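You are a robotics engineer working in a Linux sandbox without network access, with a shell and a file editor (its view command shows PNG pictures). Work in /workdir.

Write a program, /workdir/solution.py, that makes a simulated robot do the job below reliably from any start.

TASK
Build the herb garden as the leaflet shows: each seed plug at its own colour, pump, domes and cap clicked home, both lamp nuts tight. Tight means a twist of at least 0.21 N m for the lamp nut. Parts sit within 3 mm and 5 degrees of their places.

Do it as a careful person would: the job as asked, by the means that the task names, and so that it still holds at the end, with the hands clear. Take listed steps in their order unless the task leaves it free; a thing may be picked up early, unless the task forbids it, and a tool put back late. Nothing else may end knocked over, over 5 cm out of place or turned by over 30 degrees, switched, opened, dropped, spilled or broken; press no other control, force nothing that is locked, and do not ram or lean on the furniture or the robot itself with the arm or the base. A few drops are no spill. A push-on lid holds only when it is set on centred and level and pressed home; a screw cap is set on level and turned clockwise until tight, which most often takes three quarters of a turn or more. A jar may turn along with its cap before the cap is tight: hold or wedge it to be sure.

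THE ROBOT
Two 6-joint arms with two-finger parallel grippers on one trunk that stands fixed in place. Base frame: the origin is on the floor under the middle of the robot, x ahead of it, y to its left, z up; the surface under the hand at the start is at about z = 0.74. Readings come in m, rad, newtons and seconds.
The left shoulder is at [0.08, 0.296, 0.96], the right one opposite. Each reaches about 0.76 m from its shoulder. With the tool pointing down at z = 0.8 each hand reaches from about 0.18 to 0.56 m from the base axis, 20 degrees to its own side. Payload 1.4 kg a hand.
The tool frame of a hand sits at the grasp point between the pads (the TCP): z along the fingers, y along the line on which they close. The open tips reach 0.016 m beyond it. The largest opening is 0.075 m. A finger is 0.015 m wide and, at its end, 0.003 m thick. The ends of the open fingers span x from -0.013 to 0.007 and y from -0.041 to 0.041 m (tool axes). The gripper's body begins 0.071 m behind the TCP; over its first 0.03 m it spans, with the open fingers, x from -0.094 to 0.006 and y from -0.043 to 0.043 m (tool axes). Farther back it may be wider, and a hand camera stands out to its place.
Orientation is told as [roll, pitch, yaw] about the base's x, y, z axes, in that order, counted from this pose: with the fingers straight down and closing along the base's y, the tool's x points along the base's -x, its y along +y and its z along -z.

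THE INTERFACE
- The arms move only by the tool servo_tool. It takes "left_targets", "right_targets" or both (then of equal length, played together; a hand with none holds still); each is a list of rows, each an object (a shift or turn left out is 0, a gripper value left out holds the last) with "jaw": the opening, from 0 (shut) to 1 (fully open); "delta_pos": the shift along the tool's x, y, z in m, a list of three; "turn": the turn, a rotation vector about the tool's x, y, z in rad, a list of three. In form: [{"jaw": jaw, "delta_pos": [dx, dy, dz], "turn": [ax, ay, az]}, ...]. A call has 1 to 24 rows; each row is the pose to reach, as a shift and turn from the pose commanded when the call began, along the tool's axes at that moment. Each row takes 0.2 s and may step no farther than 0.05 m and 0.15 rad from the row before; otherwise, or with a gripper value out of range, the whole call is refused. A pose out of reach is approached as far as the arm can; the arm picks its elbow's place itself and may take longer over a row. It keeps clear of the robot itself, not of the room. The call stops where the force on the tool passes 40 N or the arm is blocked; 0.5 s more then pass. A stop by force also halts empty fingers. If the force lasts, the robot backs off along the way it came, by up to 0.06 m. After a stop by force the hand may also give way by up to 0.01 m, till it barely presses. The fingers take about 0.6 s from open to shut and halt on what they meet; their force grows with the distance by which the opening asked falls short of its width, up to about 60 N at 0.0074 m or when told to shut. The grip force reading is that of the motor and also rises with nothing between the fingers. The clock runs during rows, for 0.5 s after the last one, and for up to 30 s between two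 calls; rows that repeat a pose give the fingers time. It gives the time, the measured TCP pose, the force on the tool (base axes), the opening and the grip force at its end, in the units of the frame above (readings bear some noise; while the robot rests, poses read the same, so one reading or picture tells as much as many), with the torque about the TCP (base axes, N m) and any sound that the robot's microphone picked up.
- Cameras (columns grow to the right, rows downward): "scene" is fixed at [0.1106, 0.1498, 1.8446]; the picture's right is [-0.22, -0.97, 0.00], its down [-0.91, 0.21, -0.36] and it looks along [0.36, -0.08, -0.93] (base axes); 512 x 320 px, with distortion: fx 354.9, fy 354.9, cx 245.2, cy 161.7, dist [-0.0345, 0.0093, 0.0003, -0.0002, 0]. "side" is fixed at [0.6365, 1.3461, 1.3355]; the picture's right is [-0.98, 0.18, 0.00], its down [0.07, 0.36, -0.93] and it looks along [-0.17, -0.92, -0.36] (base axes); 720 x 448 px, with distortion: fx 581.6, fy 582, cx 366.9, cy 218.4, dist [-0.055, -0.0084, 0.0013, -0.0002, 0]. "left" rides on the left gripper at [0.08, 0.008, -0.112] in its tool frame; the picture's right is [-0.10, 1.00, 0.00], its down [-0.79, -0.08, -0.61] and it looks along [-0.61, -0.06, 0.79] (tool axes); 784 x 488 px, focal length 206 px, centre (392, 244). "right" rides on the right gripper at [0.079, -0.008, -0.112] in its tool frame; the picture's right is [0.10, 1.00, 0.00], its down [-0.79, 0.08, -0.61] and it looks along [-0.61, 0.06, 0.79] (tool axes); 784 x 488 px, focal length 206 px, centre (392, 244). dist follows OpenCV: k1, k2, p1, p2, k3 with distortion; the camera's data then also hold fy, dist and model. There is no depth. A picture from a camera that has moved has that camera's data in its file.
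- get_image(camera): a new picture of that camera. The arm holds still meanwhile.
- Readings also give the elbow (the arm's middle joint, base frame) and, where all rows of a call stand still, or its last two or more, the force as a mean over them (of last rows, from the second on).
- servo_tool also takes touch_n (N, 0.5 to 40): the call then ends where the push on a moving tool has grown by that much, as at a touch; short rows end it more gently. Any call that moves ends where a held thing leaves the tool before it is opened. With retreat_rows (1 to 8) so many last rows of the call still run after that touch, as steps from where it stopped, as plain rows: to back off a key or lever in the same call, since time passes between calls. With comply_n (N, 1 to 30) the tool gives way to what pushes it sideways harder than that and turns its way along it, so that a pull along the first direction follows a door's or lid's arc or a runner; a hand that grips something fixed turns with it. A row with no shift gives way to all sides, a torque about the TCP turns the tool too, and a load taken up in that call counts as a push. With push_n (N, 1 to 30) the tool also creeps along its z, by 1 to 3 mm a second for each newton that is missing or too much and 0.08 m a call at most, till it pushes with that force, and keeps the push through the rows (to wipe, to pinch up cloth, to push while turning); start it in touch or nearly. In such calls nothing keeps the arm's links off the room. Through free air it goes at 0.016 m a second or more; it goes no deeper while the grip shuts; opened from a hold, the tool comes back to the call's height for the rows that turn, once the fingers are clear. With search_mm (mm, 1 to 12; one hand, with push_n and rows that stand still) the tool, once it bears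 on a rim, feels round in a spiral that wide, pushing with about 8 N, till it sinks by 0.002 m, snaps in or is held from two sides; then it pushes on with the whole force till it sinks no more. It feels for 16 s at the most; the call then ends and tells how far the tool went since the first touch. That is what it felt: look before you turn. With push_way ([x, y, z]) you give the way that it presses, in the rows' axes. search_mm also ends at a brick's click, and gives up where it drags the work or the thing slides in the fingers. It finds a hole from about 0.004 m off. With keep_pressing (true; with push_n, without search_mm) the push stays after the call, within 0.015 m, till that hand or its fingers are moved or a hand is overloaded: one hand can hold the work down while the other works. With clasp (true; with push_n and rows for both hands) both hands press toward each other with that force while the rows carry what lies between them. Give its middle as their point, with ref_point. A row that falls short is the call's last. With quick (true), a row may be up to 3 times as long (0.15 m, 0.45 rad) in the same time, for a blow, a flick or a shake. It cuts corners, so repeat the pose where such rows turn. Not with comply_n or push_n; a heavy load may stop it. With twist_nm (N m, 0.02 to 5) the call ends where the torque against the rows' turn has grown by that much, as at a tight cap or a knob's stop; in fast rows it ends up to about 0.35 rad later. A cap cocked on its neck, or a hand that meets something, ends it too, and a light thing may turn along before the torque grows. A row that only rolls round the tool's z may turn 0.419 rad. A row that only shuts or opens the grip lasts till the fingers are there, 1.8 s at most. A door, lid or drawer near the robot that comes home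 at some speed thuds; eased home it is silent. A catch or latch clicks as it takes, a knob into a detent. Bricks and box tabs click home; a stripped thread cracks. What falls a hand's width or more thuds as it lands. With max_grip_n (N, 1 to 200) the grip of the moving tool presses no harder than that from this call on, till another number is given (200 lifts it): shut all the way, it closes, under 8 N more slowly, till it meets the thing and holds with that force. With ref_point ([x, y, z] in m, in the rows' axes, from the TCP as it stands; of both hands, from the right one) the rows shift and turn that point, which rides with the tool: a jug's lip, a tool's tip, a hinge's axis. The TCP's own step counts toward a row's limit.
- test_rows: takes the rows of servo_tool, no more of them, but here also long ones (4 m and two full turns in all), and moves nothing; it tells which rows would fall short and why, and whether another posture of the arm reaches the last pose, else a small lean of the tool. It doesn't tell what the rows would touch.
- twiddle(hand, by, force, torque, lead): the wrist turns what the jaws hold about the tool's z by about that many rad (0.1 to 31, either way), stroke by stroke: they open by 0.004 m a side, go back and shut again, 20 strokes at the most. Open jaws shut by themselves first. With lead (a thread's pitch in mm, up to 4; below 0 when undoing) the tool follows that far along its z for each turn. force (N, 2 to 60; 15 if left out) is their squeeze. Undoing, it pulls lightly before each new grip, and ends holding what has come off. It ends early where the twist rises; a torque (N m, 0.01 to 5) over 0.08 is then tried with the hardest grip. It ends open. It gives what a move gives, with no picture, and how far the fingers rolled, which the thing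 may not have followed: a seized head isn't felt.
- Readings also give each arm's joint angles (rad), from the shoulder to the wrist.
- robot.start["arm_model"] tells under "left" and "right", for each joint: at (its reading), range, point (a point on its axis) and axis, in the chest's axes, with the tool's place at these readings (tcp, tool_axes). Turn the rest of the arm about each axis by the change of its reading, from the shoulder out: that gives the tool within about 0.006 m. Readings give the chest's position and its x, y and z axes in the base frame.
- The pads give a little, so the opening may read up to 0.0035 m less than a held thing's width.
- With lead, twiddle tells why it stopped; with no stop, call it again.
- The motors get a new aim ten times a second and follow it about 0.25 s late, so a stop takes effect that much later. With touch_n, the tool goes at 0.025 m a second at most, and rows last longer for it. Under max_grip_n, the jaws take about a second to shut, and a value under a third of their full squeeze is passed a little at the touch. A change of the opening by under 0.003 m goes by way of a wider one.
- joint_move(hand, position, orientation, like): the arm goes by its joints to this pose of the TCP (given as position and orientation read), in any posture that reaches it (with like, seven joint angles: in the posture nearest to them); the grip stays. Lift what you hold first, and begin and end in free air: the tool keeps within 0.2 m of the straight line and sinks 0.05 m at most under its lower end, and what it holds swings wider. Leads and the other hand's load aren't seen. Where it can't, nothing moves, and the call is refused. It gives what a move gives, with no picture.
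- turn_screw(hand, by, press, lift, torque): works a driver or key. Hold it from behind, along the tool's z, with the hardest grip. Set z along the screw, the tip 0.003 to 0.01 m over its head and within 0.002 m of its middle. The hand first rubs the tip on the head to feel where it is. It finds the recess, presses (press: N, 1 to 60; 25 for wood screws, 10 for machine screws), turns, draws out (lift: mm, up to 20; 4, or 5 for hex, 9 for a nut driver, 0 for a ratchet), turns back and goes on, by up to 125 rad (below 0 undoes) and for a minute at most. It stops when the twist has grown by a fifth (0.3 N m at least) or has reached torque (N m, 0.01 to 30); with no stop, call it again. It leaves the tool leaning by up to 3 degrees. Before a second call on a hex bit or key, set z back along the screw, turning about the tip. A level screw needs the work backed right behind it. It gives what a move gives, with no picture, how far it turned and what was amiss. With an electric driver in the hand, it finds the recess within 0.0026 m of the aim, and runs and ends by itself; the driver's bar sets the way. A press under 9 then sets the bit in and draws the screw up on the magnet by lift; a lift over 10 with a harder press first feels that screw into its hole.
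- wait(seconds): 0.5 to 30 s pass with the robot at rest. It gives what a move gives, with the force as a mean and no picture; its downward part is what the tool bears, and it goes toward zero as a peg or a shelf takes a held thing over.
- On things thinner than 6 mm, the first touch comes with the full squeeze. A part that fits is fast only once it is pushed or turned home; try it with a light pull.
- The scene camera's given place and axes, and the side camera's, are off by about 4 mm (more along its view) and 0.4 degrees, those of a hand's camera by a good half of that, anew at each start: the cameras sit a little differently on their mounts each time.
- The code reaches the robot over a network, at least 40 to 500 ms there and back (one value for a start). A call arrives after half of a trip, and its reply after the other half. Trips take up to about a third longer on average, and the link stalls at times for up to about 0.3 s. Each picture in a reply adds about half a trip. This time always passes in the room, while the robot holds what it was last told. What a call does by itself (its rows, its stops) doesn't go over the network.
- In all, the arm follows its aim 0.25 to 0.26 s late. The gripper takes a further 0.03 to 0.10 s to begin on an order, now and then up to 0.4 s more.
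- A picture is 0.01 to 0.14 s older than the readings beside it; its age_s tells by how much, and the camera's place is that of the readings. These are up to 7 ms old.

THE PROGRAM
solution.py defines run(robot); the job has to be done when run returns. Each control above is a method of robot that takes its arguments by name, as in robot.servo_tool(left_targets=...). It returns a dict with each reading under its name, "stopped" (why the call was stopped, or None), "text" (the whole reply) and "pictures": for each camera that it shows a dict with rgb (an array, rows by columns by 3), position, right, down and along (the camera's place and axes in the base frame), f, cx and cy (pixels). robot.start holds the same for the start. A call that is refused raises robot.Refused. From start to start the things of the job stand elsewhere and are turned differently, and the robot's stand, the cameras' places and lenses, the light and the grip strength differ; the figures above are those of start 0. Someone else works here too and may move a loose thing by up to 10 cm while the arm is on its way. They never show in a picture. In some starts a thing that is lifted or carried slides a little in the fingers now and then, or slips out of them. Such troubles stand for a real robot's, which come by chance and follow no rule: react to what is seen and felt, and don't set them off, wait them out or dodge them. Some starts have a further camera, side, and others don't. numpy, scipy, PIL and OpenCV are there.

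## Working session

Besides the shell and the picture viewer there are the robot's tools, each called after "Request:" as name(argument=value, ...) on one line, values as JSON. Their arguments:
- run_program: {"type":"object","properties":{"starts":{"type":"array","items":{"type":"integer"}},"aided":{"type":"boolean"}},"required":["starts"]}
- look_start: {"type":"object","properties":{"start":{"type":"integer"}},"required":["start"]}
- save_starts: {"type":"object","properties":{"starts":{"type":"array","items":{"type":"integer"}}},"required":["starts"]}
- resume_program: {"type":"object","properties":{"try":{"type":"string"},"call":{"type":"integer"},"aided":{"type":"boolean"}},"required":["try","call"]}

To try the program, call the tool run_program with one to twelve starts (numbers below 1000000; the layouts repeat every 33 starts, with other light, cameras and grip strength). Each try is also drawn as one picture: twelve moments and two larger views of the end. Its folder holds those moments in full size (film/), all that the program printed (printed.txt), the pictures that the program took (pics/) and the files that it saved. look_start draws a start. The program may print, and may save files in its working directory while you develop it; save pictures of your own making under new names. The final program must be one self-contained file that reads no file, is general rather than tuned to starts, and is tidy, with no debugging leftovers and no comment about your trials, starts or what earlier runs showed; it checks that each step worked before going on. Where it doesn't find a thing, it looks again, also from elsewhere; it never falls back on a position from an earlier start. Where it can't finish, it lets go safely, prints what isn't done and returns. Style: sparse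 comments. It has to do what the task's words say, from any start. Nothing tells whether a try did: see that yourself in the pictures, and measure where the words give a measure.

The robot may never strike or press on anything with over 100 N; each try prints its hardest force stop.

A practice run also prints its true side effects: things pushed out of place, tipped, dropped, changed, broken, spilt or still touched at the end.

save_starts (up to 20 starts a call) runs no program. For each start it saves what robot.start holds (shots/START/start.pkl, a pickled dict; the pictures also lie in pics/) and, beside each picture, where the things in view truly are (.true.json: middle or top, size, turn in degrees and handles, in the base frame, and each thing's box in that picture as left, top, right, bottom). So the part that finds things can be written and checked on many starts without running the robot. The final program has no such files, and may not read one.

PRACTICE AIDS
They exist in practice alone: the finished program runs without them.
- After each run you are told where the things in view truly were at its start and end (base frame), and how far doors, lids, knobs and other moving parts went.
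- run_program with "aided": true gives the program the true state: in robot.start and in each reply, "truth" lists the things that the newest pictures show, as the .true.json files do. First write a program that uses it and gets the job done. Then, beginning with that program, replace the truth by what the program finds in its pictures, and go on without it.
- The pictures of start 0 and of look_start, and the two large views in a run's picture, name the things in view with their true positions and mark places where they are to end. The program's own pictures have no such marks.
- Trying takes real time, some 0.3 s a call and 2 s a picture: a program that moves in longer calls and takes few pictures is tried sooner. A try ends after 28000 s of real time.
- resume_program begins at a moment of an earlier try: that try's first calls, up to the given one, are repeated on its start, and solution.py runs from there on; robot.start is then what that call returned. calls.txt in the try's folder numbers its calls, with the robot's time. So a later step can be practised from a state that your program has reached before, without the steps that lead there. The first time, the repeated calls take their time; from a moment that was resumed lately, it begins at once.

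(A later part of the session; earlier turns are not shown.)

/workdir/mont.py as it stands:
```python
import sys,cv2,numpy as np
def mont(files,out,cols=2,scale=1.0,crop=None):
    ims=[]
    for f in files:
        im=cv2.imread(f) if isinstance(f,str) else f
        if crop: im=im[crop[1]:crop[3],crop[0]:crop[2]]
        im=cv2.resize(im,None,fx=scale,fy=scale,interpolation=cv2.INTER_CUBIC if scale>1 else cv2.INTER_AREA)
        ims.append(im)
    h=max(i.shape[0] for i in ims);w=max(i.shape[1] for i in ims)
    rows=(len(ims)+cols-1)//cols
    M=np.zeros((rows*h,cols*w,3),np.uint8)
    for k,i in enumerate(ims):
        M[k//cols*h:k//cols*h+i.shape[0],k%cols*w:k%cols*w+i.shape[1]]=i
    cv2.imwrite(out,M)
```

```bash
cd /workdir; cat > tr.py <<'E'
import json,glob,pickle,numpy as np
def truth(s):
    out={}
    for f in glob.glob(f'shots/{s}/pics/*.true.json'):
        for t in json.load(open(f))['things']:
            out[(t['name'],tuple(t.get('centre',t.get('top',[0]))))]=t
    return list(out.values())
E
python3 -c "
from tr import *
import collections
by=collections.defaultdict(list)
for s in range(36):
    for t in truth(s): by[t['name']].append((s,t))
for n,l in by.items():
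    c=np.array([t['centre'] for s,t in l]);y=np.array([t['yaw'] for s,t in l])
    print(n,len(l),set(tuple(t['size']) for s,t in l),c.min(0),c.max(0),y.min(),y.max(),[(s,t['tilt']) for s,t in l if t['tilt']>0], set(k for s,t in l for k in t))
for n in ['garden tank','pod deck','lamp bar','water pump','lamp post']:
    print(n,[(s,t['centre'][:2],t['yaw']) for s,t in by[n]])
"
```

```text
garden tank 36 {(0.368, 0.12, 0.07)} [ 0.495 -0.08   0.775] [0.638 0.13  0.775] -100.0 98.0 [] {'yaw', 'foot_top_z', 'box', 'name', 'tilt', 'centre', 'size'}
pod deck 36 {(0.292, 0.106, 0.023)} [0.381 0.197 0.751] [0.748 0.476 0.751] -177.0 7.0 [] {'yaw', 'foot_top_z', 'box', 'name', 'tilt', 'centre', 'size'}
pod basket 144 {(0.042, 0.04, 0.049)} [0.256 0.051 0.764] [0.77  0.618 0.764] -166.0 180.0 [] {'yaw', 'foot_top_z', 'box', 'name', 'tilt', 'centre', 'size'}
basil seed plug 36 {(0.024, 0.024, 0.06)} [ 0.303 -0.341  0.77 ] [ 0.537 -0.038  0.776] -133.0 176.0 [] {'yaw', 'foot_top_z', 'box', 'name', 'tilt', 'centre', 'size'}
thyme seed plug 36 {(0.024, 0.024, 0.06)} [ 0.366 -0.369  0.751] [ 0.646 -0.044  0.776] -112.0 167.0 [(1, 86), (34, 86)] {'yaw', 'foot_top_z', 'box', 'name', 'tilt', 'centre', 'size'}
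dill seed plug 35 {(0.024, 0.024, 0.06)} [ 0.405 -0.337  0.751] [ 0.731 -0.055  0.776] -162.0 176.0 [(0, 86), (3, 86), (21, 86), (33, 86)] {'yaw', 'foot_top_z', 'box', 'name', 'tilt', 'centre', 'size'}
chive seed plug 36 {(0.024, 0.024, 0.06)} [ 0.258 -0.412  0.751] [ 0.41  -0.07   0.776] -158.0 162.0 [(8, 86)] {'yaw', 'foot_top_z', 'box', 'name', 'tilt', 'centre', 'size'}
lamp bar 36 {(0.368, 0.048, 0.016)} [ 0.241 -0.099  0.748] [0.362 0.155 0.748] -95.0 92.0 [] {'yaw', 'foot_top_z', 'box', 'name', 'tilt', 'centre', 'size'}
lamp post 72 {(0.016, 0.016, 0.175)} [ 0.352 -0.54   0.835] [ 0.673 -0.3    0.835] -122.0 -59.0 [] {'yaw', 'foot_top_z', 'box', 'name', 'tilt', 'centre', 'size'}
water pump 36 {(0.04, 0.032, 0.036)} [0.325 0.016 0.758] [0.475 0.356 0.758] -176.0 167.0 [] {'yaw', 'foot_top_z', 'box', 'name', 'tilt', 'centre', 'size'}
pod dome 73 {(0.04, 0.04, 0.037)} [ 0.252 -0.557  0.758] [ 0.492 -0.216  0.758] -179.0 165.0 [] {'yaw', 'foot_top_z', 'box', 'name', 'tilt', 'centre', 'size'}
garden tank [(0, [0.56, 0.069], -77.0), (1, [0.589, -0.003], 98.0), (2, [0.51, -0.02], -90.0), (3, [0.576, 0.036], -100.0), (4, [0.55, -0.076], -97.0), (5, [0.534, -0.011], 98.0), (6, [0.553, -0.023], -89.0), (7, [0.592, 0.035], -96.0), (8, [0.534, 0.012], -100.0), (9, [0.526, 0.053], -93.0), (10, [0.547, 0.045], -86.0), (11, [0.527, -0.047], -90.0), (12, [0.495, -0.042], -96.0), (13, [0.543, -0.027], -87.0), (14, [0.589, -0.007], -94.0), (15, [0.56, 0.13], -90.0), (16, [0.56, 0.032], -84.0), (17, [0.638, 0.0], -91.0), (18, [0.51, 0.03], -90.0), (19, [0.564, 0.011], -89.0), (20, [0.535, 0.004], 89.0), (21, [0.538, -0.018], -100.0), (22, [0.585, -0.045], 89.0), (23, [0.527, -0.023], -88.0), (24, [0.593, 0.089], -92.0), (25, [0.594, -0.048], -92.0), (26, [0.526, -0.044], -90.0), (27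, [0.635, -0.08], 86.0), (28, [0.552, 0.079], -94.0), (29, [0.513, 0.014], -91.0), (30, [0.506, 0.0], -91.0), (31, [0.555, -0.053], 95.0), (32, [0.518, 0.057], -90.0), (33, [0.56, 0.069], -77.0), (34, [0.589, -0.003], 98.0), (35, [0.51, -0.02], -90.0)]
pod deck [(0, [0.442, 0.366], 3.0), (1, [0.425, 0.261], -1.0), (2, [0.5, 0.261], 6.0), (3, [0.499, 0.31], -6.0), (4, [0.453, 0.197], -177.0), (5, [0.431, 0.26], -5.0), (6, [0.468, 0.262], 2.0), (7, [0.643, 0.327], -13.0), (8, [0.381, 0.295], -2.0), (9, [0.385, 0.377], 3.0), (10, [0.52, 0.337], -8.0), (11, [0.415, 0.239], 0.0), (12, [0.395, 0.215], 0.0), (13, [0.398, 0.247], 6.0), (14, [0.48, 0.266], -3.0), (15, [0.528, 0.476], -6.0), (16, [0.443, 0.328], 2.0), (17, [0.627, 0.32], 7.0), (18, [0.475, 0.336], -1.0), (19, [0.481, 0.291], 1.0), (20, [0.5, 0.281], 6.0), (21, [0.436, 0.262], 0.0), (22, [0.431, 0.259], -1.0), (23, [0.44, 0.303], -171.0), (24, [0.488, 0.353], 4.0), (25, [0.748, 0.304], 2.0), (26, [0.494, 0.32], 1.0), (27, [0.546, 0.243], 3.0), (28, [0.501, 0.356], 2.0), (29, [0.508, 0.351], -21.0), (30, [0.46, 0.259], 2.0), (31, [0.452, 0.217], -2.0), (32, [0.447, 0.382], -4.0), (33, [0.441, 0.367], 3.0), (34, [0.425, 0.261], -1.0), (35, [0.5, 0.261], 6.0)]
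lamp bar [(0, [0.316, 0.063], -94.0), (1, [0.288, -0.035], -89.0), (2, [0.294, 0.002], -89.0), (3, [0.295, 0.016], -90.0), (4, [0.305, -0.095], -90.0), (5, [0.295, -0.022], -93.0), (6, [0.291, 0.0], -87.0), (7, [0.345, 0.041], 92.0), (8, [0.241, 0.01], -91.0), (9, [0.253, 0.059], -83.0), (10, [0.358, 0.02], 90.0), (11, [0.323, -0.043], -95.0), (12, [0.244, -0.084], -93.0), (13, [0.303, -0.039], -91.0), (14, [0.359, -0.04], -92.0), (15, [0.354, 0.155], 88.0), (16, [0.293, 0.042], -88.0), (17, [0.362, 0.039], -82.0), (18, [0.319, 0.043], -87.0), (19, [0.344, -0.042], -94.0), (20, [0.251, 0.033], -91.0), (21, [0.315, -0.028], -90.0), (22, [0.297, -0.088], -89.0), (23, [0.304, -0.029], -91.0), (24, [0.337, 0.06], 87.0), (25, [0.342, -0.029], -93.0), (26, [0.285, -0.035], -90.0), (27, [0.34, -0.099], -90.0), (28, [0.353, 0.097], -90.0), (29, [0.287, 0.044], -91.0), (30, [0.305, -0.002], -88.0), (31, [0.289, -0.069], -90.0), (32, [0.293, 0.013], -93.0), (33, [0.316, 0.064], -94.0), (34, [0.288, -0.035], -89.0), (35, [0.294, 0.002], -89.0)]
water pump [(0, [0.391, 0.247], 167.0), (1, [0.369, 0.062], 62.0), (2, [0.388, 0.081], -62.0), (3, [0.404, 0.189], 23.0), (4, [0.403, 0.016], -96.0), (5, [0.377, 0.149], -106.0), (6, [0.452, 0.055], 91.0), (7, [0.418, 0.149], -138.0), (8, [0.325, 0.158], 43.0), (9, [0.365, 0.237], 22.0), (10, [0.429, 0.163], -67.0), (11, [0.414, 0.085], -91.0), (12, [0.369, 0.062], -7.0), (13, [0.409, 0.078], 95.0), (14, [0.457, 0.077], 16.0), (15, [0.457, 0.356], -67.0), (16, [0.419, 0.148], -88.0), (17, [0.445, 0.1], -90.0), (18, [0.4, 0.211], 64.0), (19, [0.449, 0.112], 5.0), (20, [0.348, 0.136], 25.0), (21, [0.405, 0.167], -113.0), (22, [0.475, 0.041], -64.0), (23, [0.391, 0.142], 153.0), (24, [0.433, 0.215], -126.0), (25, [0.455, 0.033], 83.0), (26, [0.382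, 0.196], -116.0), (27, [0.456, 0.028], -126.0), (28, [0.428, 0.201], 60.0), (29, [0.36, 0.182], -107.0), (30, [0.377, 0.144], -176.0), (31, [0.367, 0.106], -150.0), (32, [0.386, 0.197], -78.0), (33, [0.391, 0.247], 167.0), (34, [0.369, 0.062], 62.0), (35, [0.388, 0.081], -62.0)]
lamp post [(0, [0.571, -0.322], -117.0), (0, [0.646, -0.36], -117.0), (1, [0.524, -0.485], -82.0), (1, [0.607, -0.473], -82.0), (2, [0.55, -0.481], -84.0), (2, [0.633, -0.471], -84.0), (3, [0.458, -0.396], -107.0), (3, [0.538, -0.421], -107.0), (4, [0.491, -0.514], -84.0), (4, [0.575, -0.504], -84.0), (5, [0.397, -0.472], -107.0), (5, [0.478, -0.496], -107.0), (6, [0.508, -0.493], -61.0), (6, [0.582, -0.451], -61.0), (7, [0.598, -0.388], -117.0), (7, [0.673, -0.426], -117.0), (8, [0.352, -0.425], -67.0), (8, [0.43, -0.392], -67.0), (9, [0.41, -0.355], -97.0), (9, [0.494, -0.364], -97.0), (10, [0.431, -0.413], -97.0), (10, [0.514, -0.424], -97.0), (11, [0.386, -0.494], -101.0), (11, [0.469, -0.51], -101.0), (12, [0.414, -0.51], -111.0), (12, [0.492, -0.54], -111.0), (13, [0.389, -0.483], -86.0), (13, [0.473, -0.477], -86.0), (14, [0.455, -0.492], -72.0), (14, [0.535, -0.466], -72.0), (15, [0.487, -0.3], -101.0), (15, [0.57, -0.316], -101.0), (16, [0.518, -0.423], -81.0), (16, [0.601, -0.41], -81.0), (17, [0.519, -0.455], -86.0), (17, [0.602, -0.448], -86.0), (18, [0.412, -0.442], -59.0), (18, [0.484, -0.398], -59.0), (19, [0.521, -0.458], -89.0), (19, [0.605, -0.456], -89.0), (20, [0.45, -0.399], -122.0), (20, [0.522, -0.443], -122.0), (21, [0.415, -0.484], -82.0), (21, [0.498, -0.472], -82.0), (22, [0.507, -0.534], -59.0), (22, [0.579, -0.49], -59.0), (23, [0.526, -0.433], -95.0), (23, [0.61, -0.44], -95.0), (24, [0.528, -0.358], -104.0), (24, [0.609, -0.379], -104.0), (25, [0.515, -0.515], -79.0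), (25, [0.598, -0.499], -79.0), (26, [0.496, -0.453], -95.0), (26, [0.58, -0.46], -95.0), (27, [0.503, -0.51], -83.0), (27, [0.586, -0.5], -83.0), (28, [0.456, -0.351], -76.0), (28, [0.538, -0.331], -76.0), (29, [0.535, -0.423], -64.0), (29, [0.611, -0.385], -64.0), (30, [0.509, -0.461], -75.0), (30, [0.59, -0.439], -75.0), (31, [0.442, -0.508], -81.0), (31, [0.525, -0.495], -81.0), (32, [0.407, -0.398], -108.0), (32, [0.487, -0.425], -108.0), (33, [0.571, -0.321], -117.0), (33, [0.646, -0.359], -117.0), (34, [0.524, -0.485], -82.0), (34, [0.607, -0.473], -82.0), (35, [0.55, -0.481], -84.0), (35, [0.633, -0.471], -84.0)]
```

Request:
look_start(start=4)

```text
time_s: 0.0
left_position: [0.2633, 0.0684, 1.0089]
left_orientation: [-0.007, 0.007, -0.01]
left_contact_force: [0.4, 0.0, -0.9]
left_wrist_torque: [-0.07, 0.02, -0.01]
left_width: 0.0749
left_gripper_force: 0.0
left_joint angles: [0.749, 0.267, 0.0, 1.408, 1.468, 1.562, 0.738]
left_elbow: [0.1272, 0.2383, 1.2141]
right_position: [0.2286, -0.4986, 0.9763]
right_orientation: [0.002, 0.011, -0.01]
right_contact_force: [-0.8, -0.7, -0.1]
right_wrist_torque: [0.01, 0.02, 0.0]
right_width: 0.075
right_gripper_force: 0.0
right_joint angles: [-0.749, 0.082, 0.0, 1.758, 1.312, 1.576, -0.738]
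right_elbow: [0.0898, -0.3286, 1.2225]
chest position: [-0.0001, 0.0001, 0.96]
chest axes: [[1.0, 0.0, 0.0], [0.0, 1.0, 0.0], [0.0, 0.0, 1.0]]
pictures: runs/003_start4/pics/000_scene.png, runs/003_start4/pics/000_right.png, runs/003_start4/pics/000_left.png, runs/003_start4/pics/000_side.png
```

```bash
cd /workdir; cat > geo.py <<'E'
import numpy as np, cv2, json
def cam(j):
    if isinstance(j,str): j=json.load(open(j))
    R=np.array([j['right'],j['down'],j['along']]).T
    K=np.array([[j['f'],0,j['cx']],[0,j.get('fy',j['f']),j['cy']],[0,0,1.]])
    return dict(p=np.array(j['position']),R=R,K=K,d=np.array(j.get('dist',[0]*5),float))
def ray(c,uv):
    n=cv2.undistortPoints(np.array(uv,float).reshape(-1,1,2),c['K'],c['d']).reshape(-1,2)
    r=np.c_[n,np.ones(len(n))]@c['R'].T
    return r/np.linalg.norm(r,axis=1)[:,None]
def onz(c,uv,z):
    r=ray(c,uv);return c['p']+r*((z-c['p'][2])/r[:,2])[:,None]
def tri(obs):
    A=np.zeros((3,3));b=np.zeros(3)
    for c,uv in obs:
        r=ray(c,uv)[0];M=np.eye(3)-np.outer(r,r);A+=M;b+=M@c['p']
    return np.linalg.solve(A,b)
E
python3 -c "
from geo import *
a=cam('shots/0/pics/000_scene.json');b=cam('shots/0/pics/000_right.json')
print(onz(a,[(185,132),(299,101)],0.745))
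print(tri([(a,(156,48)),(b,(620,452))]),tri([(a,(293,15)),(b,(457,460))]))
"
python3 -c "
from mont import *
mont([f'shots/{i}/pics/000_side.png' for i in (0,1,2,3,4,5)],'v/a.png',2,1.3)
"
```

```text
[[ 0.6830228   0.2319928   0.745     ]
 [ 0.71421486 -0.18490498  0.745     ]]
[0.8964837  0.24065628 0.96983548] [ 0.89955006 -0.20072411  0.99037034]
```

View /workdir/v/a.png

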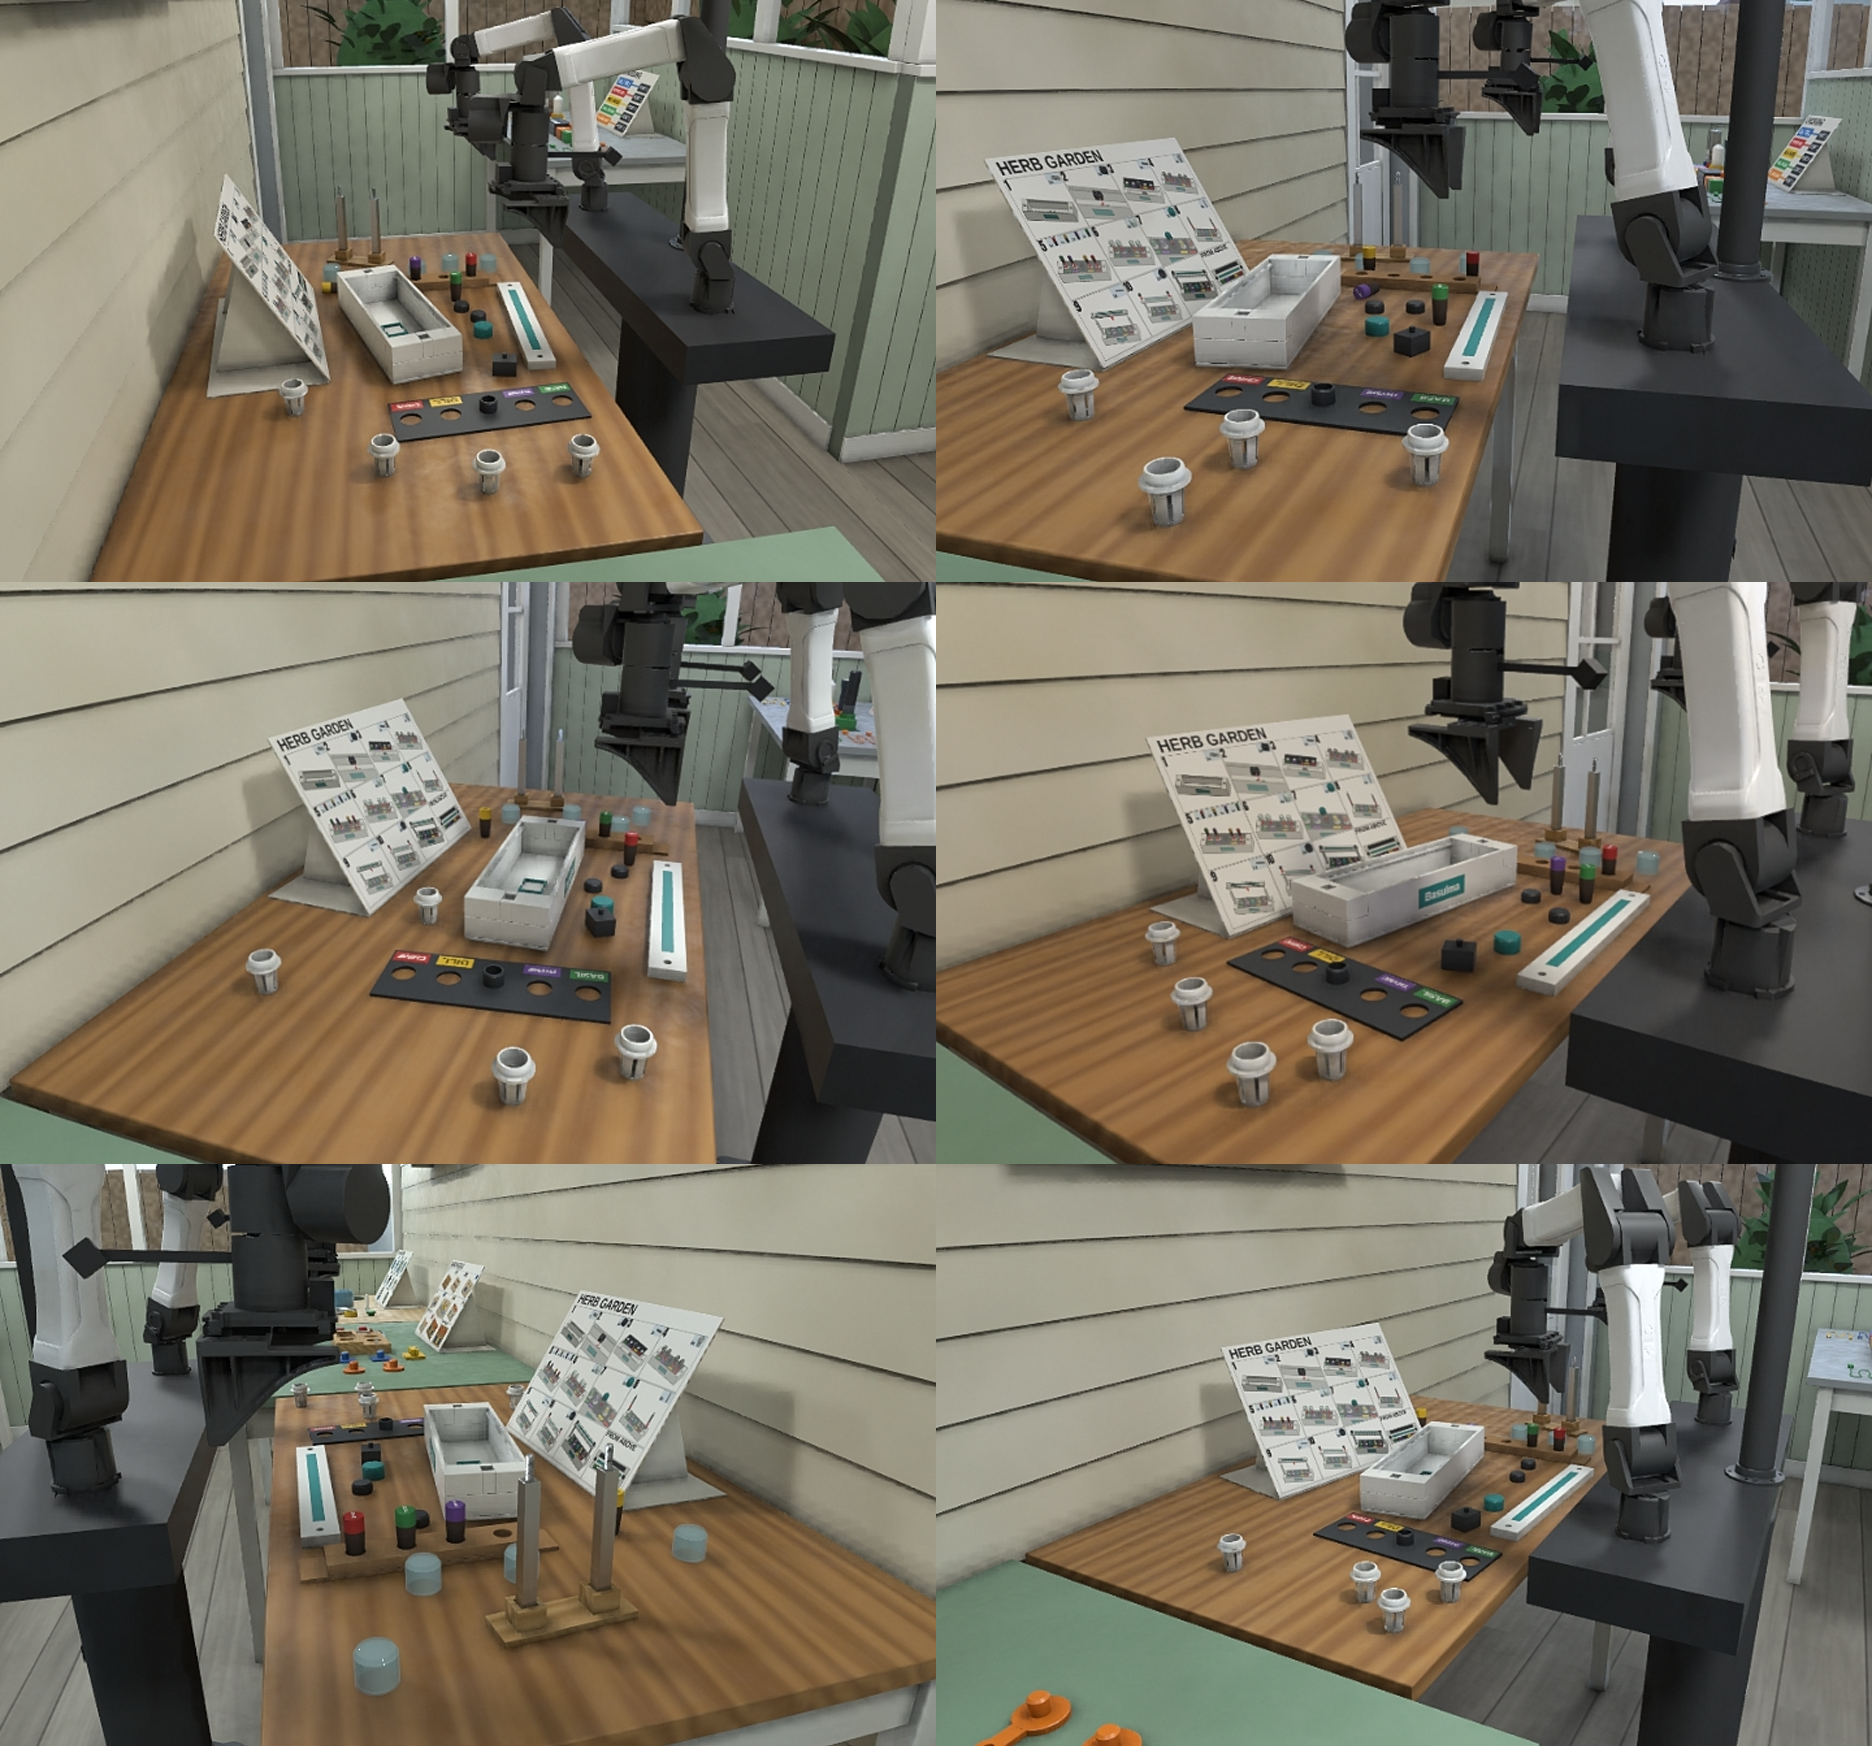

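```bash
cd /workdir; mkdir -p exp; cat > exp/base0.py <<'E'
import time, pickle, os
import numpy as np, cv2
from scipy.spatial.transform import Rotation as Rot
DOWN = np.diag([-1.0, 1.0, -1.0])
def rv(v): return Rot.from_rotvec(v).as_matrix()
def logr(R): return Rot.from_matrix(R).as_rotvec()
def ori(r,p,y): return Rot.from_euler('xyz',[r,p,y]).as_matrix()@DOWN
class Arm:
    def __init__(s,robot,side):
        s.robot=robot;s.side=side;s.take(robot.start);s.cp=s.p.copy();s.cR=s.R.copy()
    def take(s,r):
        s.r=r;s.p=np.array(r[s.side+'_position']);s.R=ori(*r[s.side+'_orientation']);s.q=np.array(r[s.side+'_joint angles'])
        s.f=np.array(r[s.side+'_contact_force']);s.w=r[s.side+'_width']
    def go(s,p,R=None,jaw=None,v=0.04,w=0.13,hold=0,**kw):
        p=np.array(p,float);R=s.cR if R is None else R
        p0,R0=s.cp.copy(),s.cR.copy();a=logr(R0.T@R)
        n=max(1,int(np.ceil(max(np.linalg.norm(p-p0)/v,np.linalg.norm(a)/w))))
        way=[(p0+(p-p0)*k/n,R0@rv(a*k/n)) for k in range(1,n+1)]+[(p,R)]*hold
        while way:
            part,way=way[:24],way[24:]
            rows=[dict(delta_pos=(s.cR.T@(a-s.cp)).tolist(),turn=logr(s.cR.T@b).tolist(),**({} if jaw is None else {'jaw':jaw})) for a,b in part]
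            t=time.time();r=s.robot.servo_tool(**{s.side+'_targets':rows},**kw);s.take(r)
            s.cp,s.cR=part[-1]
            print(s.side,'t',r['time_s'],'real %.1f'%(time.time()-t),'cmd',s.cp.round(4),'err',((s.p-s.cp)*1e3).round(1),np.degrees(logr(s.R@s.cR.T)).round(1),'f',s.f,'q',s.q,'w',s.w,r['stopped'],list(r['pictures']))
            if r['stopped']: break
        return r
E
cat exp/base0.py > solution.py; cat >> solution.py <<'E'
def run(robot):
    print(os.getcwd(),[a for a in dir(robot) if not a.startswith('_')])
    L=Arm(robot,'left');Rr=Arm(robot,'right')
    r=L.go([0.55,0.15,1.0],ori(0,-0.6,-0.1));print(r['text']);print(list(r))
    for p,pit,yaw in [([0.72,0.13,0.90],-0.75,-0.1),([0.70,0.13,0.83],-0.6,-0.1),([0.74,0.13,0.90],-1.1,-0.1),([0.68,0.03,0.84],-0.75,-0.2)]:
        L.go(p,ori(0,pit,yaw))
        t=time.time();r=robot.get_image(camera='left');print(time.time()-t,r['text'],list(r))
    print(r.get('truth'))
    L.go([0.55,0.2,1.0],ori(0,-0.6,0));L.go([0.3,0.4,1.0],ori(0,0,0))
    Rr.go([0.55,-0.15,1.05],ori(0,-0.6,0.2))
    for p,pit,yaw in [([0.72,-0.09,0.90],-0.75,0.25),([0.70,-0.09,0.83],-0.7,0.25),([0.74,-0.09,0.90],-1.1,0.25)]:
        Rr.go(p,ori(0,pit,yaw))
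        r=robot.get_image(camera='right')
    robot.get_image(camera='side')
    Rr.go([0.55,-0.15,1.05],ori(0,-0.6,0.2))
E
```

```text
(no output)
```

Request:
run_program(starts=[0], aided=true)

```text
start 0: the program ran to its end; ended at 22 s after 20 calls; force stops 0; side effects: none; picture: runs/004_start0/film.png
truly, at the start (base frame, m): garden tank middle [0.56, 0.069, 0.775], turned -77.0 degrees; pod deck middle [0.442, 0.366, 0.751], turned 3.0 degrees; pod basket middle [0.606, 0.493, 0.764], turned 143.0 degrees; basil seed plug middle [0.423, -0.076, 0.77], turned 12.0 degrees; pod basket middle [0.477, 0.553, 0.764], turned 85.0 degrees; thyme seed plug middle [0.496, -0.166, 0.776], turned -90.0 degrees; pod basket middle [0.729, 0.317, 0.764], turned -17.0 degrees; dill seed plug middle [0.664, -0.163, 0.751], turned 77.0 degrees; pod basket middle [0.349, 0.539, 0.764], turned 40.0 degrees; chive seed plug middle [0.376, -0.167, 0.776], turned -90.0 degrees; lamp bar middle [0.316, 0.063, 0.748], turned -94.0 degrees; lamp post middle [0.571, -0.322, 0.835], turned -117.0 degrees; lamp post middle [0.646, -0.36, 0.835], turned -117.0 degrees; water pump middle [0.391, 0.247, 0.758], turned 167.0 degrees; pod dome middle [0.324, -0.245, 0.758], turned 64.0 degrees; pod dome middle [0.408, -0.262, 0.758], turned -93.0 degrees
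truly, at the end (base frame, m): garden tank middle [0.56, 0.069, 0.775], turned -77.0 degrees; pod deck middle [0.442, 0.366, 0.751], turned 3.0 degrees; pod basket middle [0.606, 0.493, 0.764], turned 143.0 degrees; basil seed plug middle [0.423, -0.076, 0.77], turned 12.0 degrees; pod basket middle [0.477, 0.553, 0.764], turned 85.0 degrees; thyme seed plug middle [0.496, -0.166, 0.776], turned -90.0 degrees; pod basket middle [0.729, 0.317, 0.764], turned -17.0 degrees; dill seed plug middle [0.664, -0.163, 0.751], turned 77.0 degrees; pod basket middle [0.349, 0.539, 0.764], turned 40.0 degrees; chive seed plug middle [0.376, -0.167, 0.776], turned -90.0 degrees; lamp bar middle [0.316, 0.063, 0.748], turned -94.0 degrees; lamp post middle [0.571, -0.322, 0.835], turned -117.0 degrees; lamp post middle [0.646, -0.36, 0.835], turned -117.0 degrees; water pump middle [0.391, 0.247, 0.758], turned 167.0 degrees; pod dome middle [0.324, -0.245, 0.758], turned 64.0 degrees; pod dome middle [0.408, -0.262, 0.758], turned -93.0 degrees
9], 'yaw': -17.0, 'tilt': 0, 'foot_top_z': [0.74, 0.789]}, {'name': 'dill seed plug', 'centre': [0.664, -0.163, 0.751], 'size': [0.024, 0.024, 0.06], 'yaw': 77.0, 'tilt': 86, 'foot_top_z': [0.734, 0.768]}, {'name': 'pod basket', 'centre': [0.349, 0.539, 0.764], 'size': [0.042, 0.04, 0.049], 'yaw': 40.0, 'tilt': 0, 'foot_top_z': [0.74, 0.789]}, {'name': 'chive seed plug', 'centre': [0.376, -0.167, 0.776], 'size': [0.024, 0.024, 0.06], 'yaw': -90.0, 'tilt': 0, 'foot_top_z': [0.746, 0.806]}, {'name': 'lamp bar', 'centre': [0.316, 0.063, 0.748], 'size': [0.368, 0.048, 0.016], 'yaw': -94.0, 'tilt': 0, 'foot_top_z': [0.74, 0.756]}, {'name': 'lamp post', 'centre': [0.571, -0.322, 0.835], 'size': [0.016, 0.016, 0.175], 'yaw': -117.0, 'tilt': 0, 'foot_top_z':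 [0.748, 0.923]}, {'name': 'lamp post', 'centre': [0.646, -0.36, 0.835], 'size': [0.016, 0.016, 0.175], 'yaw': -117.0, 'tilt': 0, 'foot_top_z': [0.748, 0.923]}, {'name': 'water pump', 'centre': [0.391, 0.247, 0.758], 'size': [0.04, 0.032, 0.036], 'yaw': 167.0, 'tilt': 0, 'foot_top_z': [0.74, 0.776]}, {'name': 'pod dome', 'centre': [0.324, -0.245, 0.758], 'size': [0.04, 0.04, 0.037], 'yaw': 64.0, 'tilt': 0, 'foot_top_z': [0.74, 0.777]}, {'name': 'pod dome', 'centre': [0.408, -0.262, 0.758], 'size': [0.04, 0.04, 0.037], 'yaw': -93.0, 'tilt': 0, 'foot_top_z': [0.74, 0.777]}]
left t 9.9 real 1.0 cmd [0.55 0.2  1.  ] err [-47.    8.8  34.7] [0.7 2.8 0.8] f [ 0.8 -0.2 -2. ] q [0.234 0.396 0.    1.176 1.035 1.71  0.208] w 0.0749 None []
left t 12.1 real 0.9 cmd [0.3 0.4 1. ] err [  8.4 -38.1  50.6] [ 1.  -5.2  0.6] f [4.9 0.8 3.4] q [-0.209  0.054  0.     1.475  1.52   1.571 -0.201] w 0.0749 None []
right t 15.0 real 1.6 cmd [ 0.55 -0.15  1.05] err [0.1 0.8 7.9] [ 0.3 -1.   0.6] f [1.1 1.  0.9] q [0.309 0.672 0.    0.677 1.178 1.625 0.08 ] w 0.075 None []
right t 16.5 real 0.8 cmd [ 0.72 -0.09  0.9 ] err [-86.9 -31.   80.7] [-0.1  3.1 -2. ] f [-3.3 -1.1 -0.3] q [0.311 1.072 0.    0.302 1.073 1.625 0.08 ] w 0.075 None []
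right t 17.7 real 0.6 cmd [ 0.7  -0.09  0.83] err [-103.7  -30.5   54.3] [-2.2  8.2 -1. ] f [10.6  3.4  0. ] q [0.333 0.892 0.    0.974 0.726 1.625 0.084] w 0.075 None []
right t 19.2 real 0.8 cmd [ 0.74 -0.09  0.9 ] err [-93.4 -22.9  55.5] [-1.   7.4 -0.9] f [ 8.7  3.6 -0.1] q [0.321 0.712 0.    1.227 0.234 1.637 0.061] w 0.075 None []
right t 21.5 real 1.2 cmd [ 0.55 -0.15  1.05] err [-55.  -13.1  80.6] [ 0.7 -1.3 -0.4] f [-4.3 -0.8 -5.8] q [0.319 0.59  0.    0.473 1.457 1.639 0.106] w 0.075 None []
```

```bash
cd /workdir; ls -R runs/004_start0 | head -70 | tr '\n' ' '; cut -c1-400 runs/004_start0/printed.txt | head -75; cut -c1-200 runs/004_start0/calls.txt | head -5
```

```text
runs/004_start0: calls.txt film film.png pics printed.txt solution.py  runs/004_start0/film: 00_0s.png 01_0s.png 02_6s.png 03_6s.png 04_6s.png 05_12s.png 06_12s.png 07_18s.png 08_18s.png 09_18s.png 10_22s.png 11_22s.png  runs/004_start0/pics: 000_left.json 000_left.png 000_right.json 000_right.png 000_scene.json 000_scene.png 000_side.json 000_side.png 003_left.json 003_left.png 005_left.json 005_left.png 008_left.json 008_left.png 010_left.json 010_left.png 016_right.json 016_right.png 019_right.json 019_right.png 021_right.json 021_right.png 022_side.json 022_side.png /workdir/runs/004_start0 ['Refused', 'start']
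left t 2.0 real 1.0 cmd [0.55 0.15 1.  ] err [-12.8   3.4   1.4] [-1.   1.5  0.4] f [-7.7  3.4 -3.7] q [0.316 0.548 0.    1.096 0.93  1.677 0.199] w 0.0749 None []
time_s: 2.0
left_position: [0.5372, 0.1534, 1.0014]
left_orientation: [-0.023, -0.576, -0.081]
left_contact_force: [-7.7, 3.4, -3.7]
left_wrist_torque: [-0.02, 0.14, 0.05]
left_width: 0.0749
left_gripper_force: 0.1
left_joint angles: [0.316, 0.548, 0.0, 1.096, 0.93, 1.677, 0.199]
left_elbow: [0.2077, 0.2505, 1.1841]
right_position: [0.2873, -0.4268, 0.9768]
right_orientation: [-0.002, 0.017, -0.012]
right_contact_force: [-0.3, -0.3, -0.7]
right_wrist_torque: [0.0, 0.01, 0.02]
right_width: 0.075
right_gripper_force: 0.0
right_joint angles: [-0.435, 0.119, 0.0, 1.716, 1.323, 1.58, -0.422]
right_elbow: [0.1056, -0.3206, 1.2241]
left joints allow a turn about the tool's z of: [2.269, -1.92]
chest position: [0.0, -0.0001, 0.96]
chest axes: [[1.0, 0.0, 0.0], [0.0, 1.0, 0.0], [0.0, 0.0, 1.0]]
['stopped', 'text', 'time_s', 'left_position', 'left_orientation', 'left_contact_force', 'left_wrist_torque', 'left_width', 'left_gripper_force', 'left_joint angles', 'left_elbow', 'right_position', 'right_orientation', 'right_contact_force', 'right_wrist_torque', 'right_width', 'right_gripper_force', 'right_joint angles', 'right_elbow', "left joints allow a turn about the tool's z of", 'chest pos
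left t 3.4 real 0.7 cmd [0.72 0.13 0.9 ] err [-59.    3.7  40.3] [-0.7  1.9 -0.1] f [-1.8 -0.1 -0.5] q [0.29  1.157 0.    0.314 0.96  1.682 0.154] w 0.0749 None []
0.7407815456390381 taken ['stopped', 'text', 'taken', 'truth', 'pictures']
left t 4.6 real 0.5 cmd [0.7  0.13 0.83] err [-62.9   9.6  50.1] [ 0.8  1.8 -0.1] f [-1.1  0.8  1.5] q [0.29  1.127 0.    0.552 0.904 1.679 0.154] w 0.0749 None []
0.5766463279724121 taken ['stopped', 'text', 'taken', 'truth', 'pictures']
left t 6.1 real 0.8 cmd [0.74 0.13 0.9 ] err [-62.7   6.1  15.3] [ 0.1  6.3 -0.4] f [10.3 -3.1 -0.2] q [0.29  0.84  0.    1.178 0.14  1.719 0.11 ] w 0.0749 None []
0.7215807437896729 taken ['stopped', 'text', 'taken', 'truth', 'pictures']
left t 7.6 real 0.6 cmd [0.68 0.03 0.84] err [-57.    4.9  42.8] [-0.4  0.9 -0.9] f [-11.1   4.3  -2.9] q [0.469 1.014 0.    0.833 0.574 1.735 0.197] w 0.0749 None []
0.9100825786590576 taken ['stopped', 'text', 'taken', 'truth', 'pictures']
[{'name': 'garden tank', 'centre': [0.56, 0.069, 0.775], 'size': [0.368, 0.12, 0.07], 'yaw': -77.0, 'tilt': 0, 'foot_top_z': [0.74, 0.81]}, {'name': 'pod deck', 'centre': [0.442, 0.366, 0.751], 'size': [0.292, 0.106, 0.023], 'yaw': 3.0, 'tilt': 0, 'foot_top_z': [0.74, 0.763]}, {'name': 'pod basket', 'centre': [0.606, 0.493, 0.764], 'size': [0.042, 0.04, 0.049], 'yaw': 143.0, 'tilt': 0, 'foot_top_z
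left t 9.9 real 1.0 cmd [0.55 0.2  1.  ] err [-47.    8.8  34.7] [0.7 2.8 0.8] f [ 0.8 -0.2 -2. ] q [0.234 0.396 0.    1.176 1.035 1.71  0.208] w 0.0749 None []
left t 12.1 real 0.9 cmd [0.3 0.4 1. ] err [  8.4 -38.1  50.6] [ 1.  -5.2  0.6] f [4.9 0.8 3.4] q [-0.209  0.054  0.     1.475  1.52   1.571 -0.201] w 0.0749 None []
right t 15.0 real 1.6 cmd [ 0.55 -0.15  1.05] err [0.1 0.8 7.9] [ 0.3 -1.   0.6] f [1.1 1.  0.9] q [0.309 0.672 0.    0.677 1.178 1.625 0.08 ] w 0.075 None []
right t 16.5 real 0.8 cmd [ 0.72 -0.09  0.9 ] err [-86.9 -31.   80.7] [-0.1  3.1 -2. ] f [-3.3 -1.1 -0.3] q [0.311 1.072 0.    0.302 1.073 1.625 0.08 ] w 0.075 None []
right t 17.7 real 0.6 cmd [ 0.7  -0.09  0.83] err [-103.7  -30.5   54.3] [-2.2  8.2 -1. ] f [10.6  3.4  0. ] q [0.333 0.892 0.    0.974 0.726 1.625 0.084] w 0.075 None []
right t 19.2 real 0.8 cmd [ 0.74 -0.09  0.9 ] err [-93.4 -22.9  55.5] [-1.   7.4 -0.9] f [ 8.7  3.6 -0.1] q [0.321 0.712 0.    1.227 0.234 1.637 0.061] w 0.075 None []
right t 21.5 real 1.2 cmd [ 0.55 -0.15  1.05] err [-55.  -13.1  80.6] [ 0.7 -1.3 -0.4] f [-4.3 -0.8 -5.8] q [0.319 0.59  0.    0.473 1.457 1.639 0.106] w 0.075 None []
1 2.0 s servo_tool
2 3.4 s servo_tool
3 3.5 s get_image
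4 4.6 s servo_tool
5 4.6 s get_image
```

```bash
cd /workdir; python3 -c "
from mont import *
d='runs/004_start0/pics/'
mont([cv2.imread(d+f)[::-1,::-1] for f in ['003_left.png','008_left.png','010_left.png','021_right.png']],'v/a.png',2,1.25)
"
```

```text
(no output)
```

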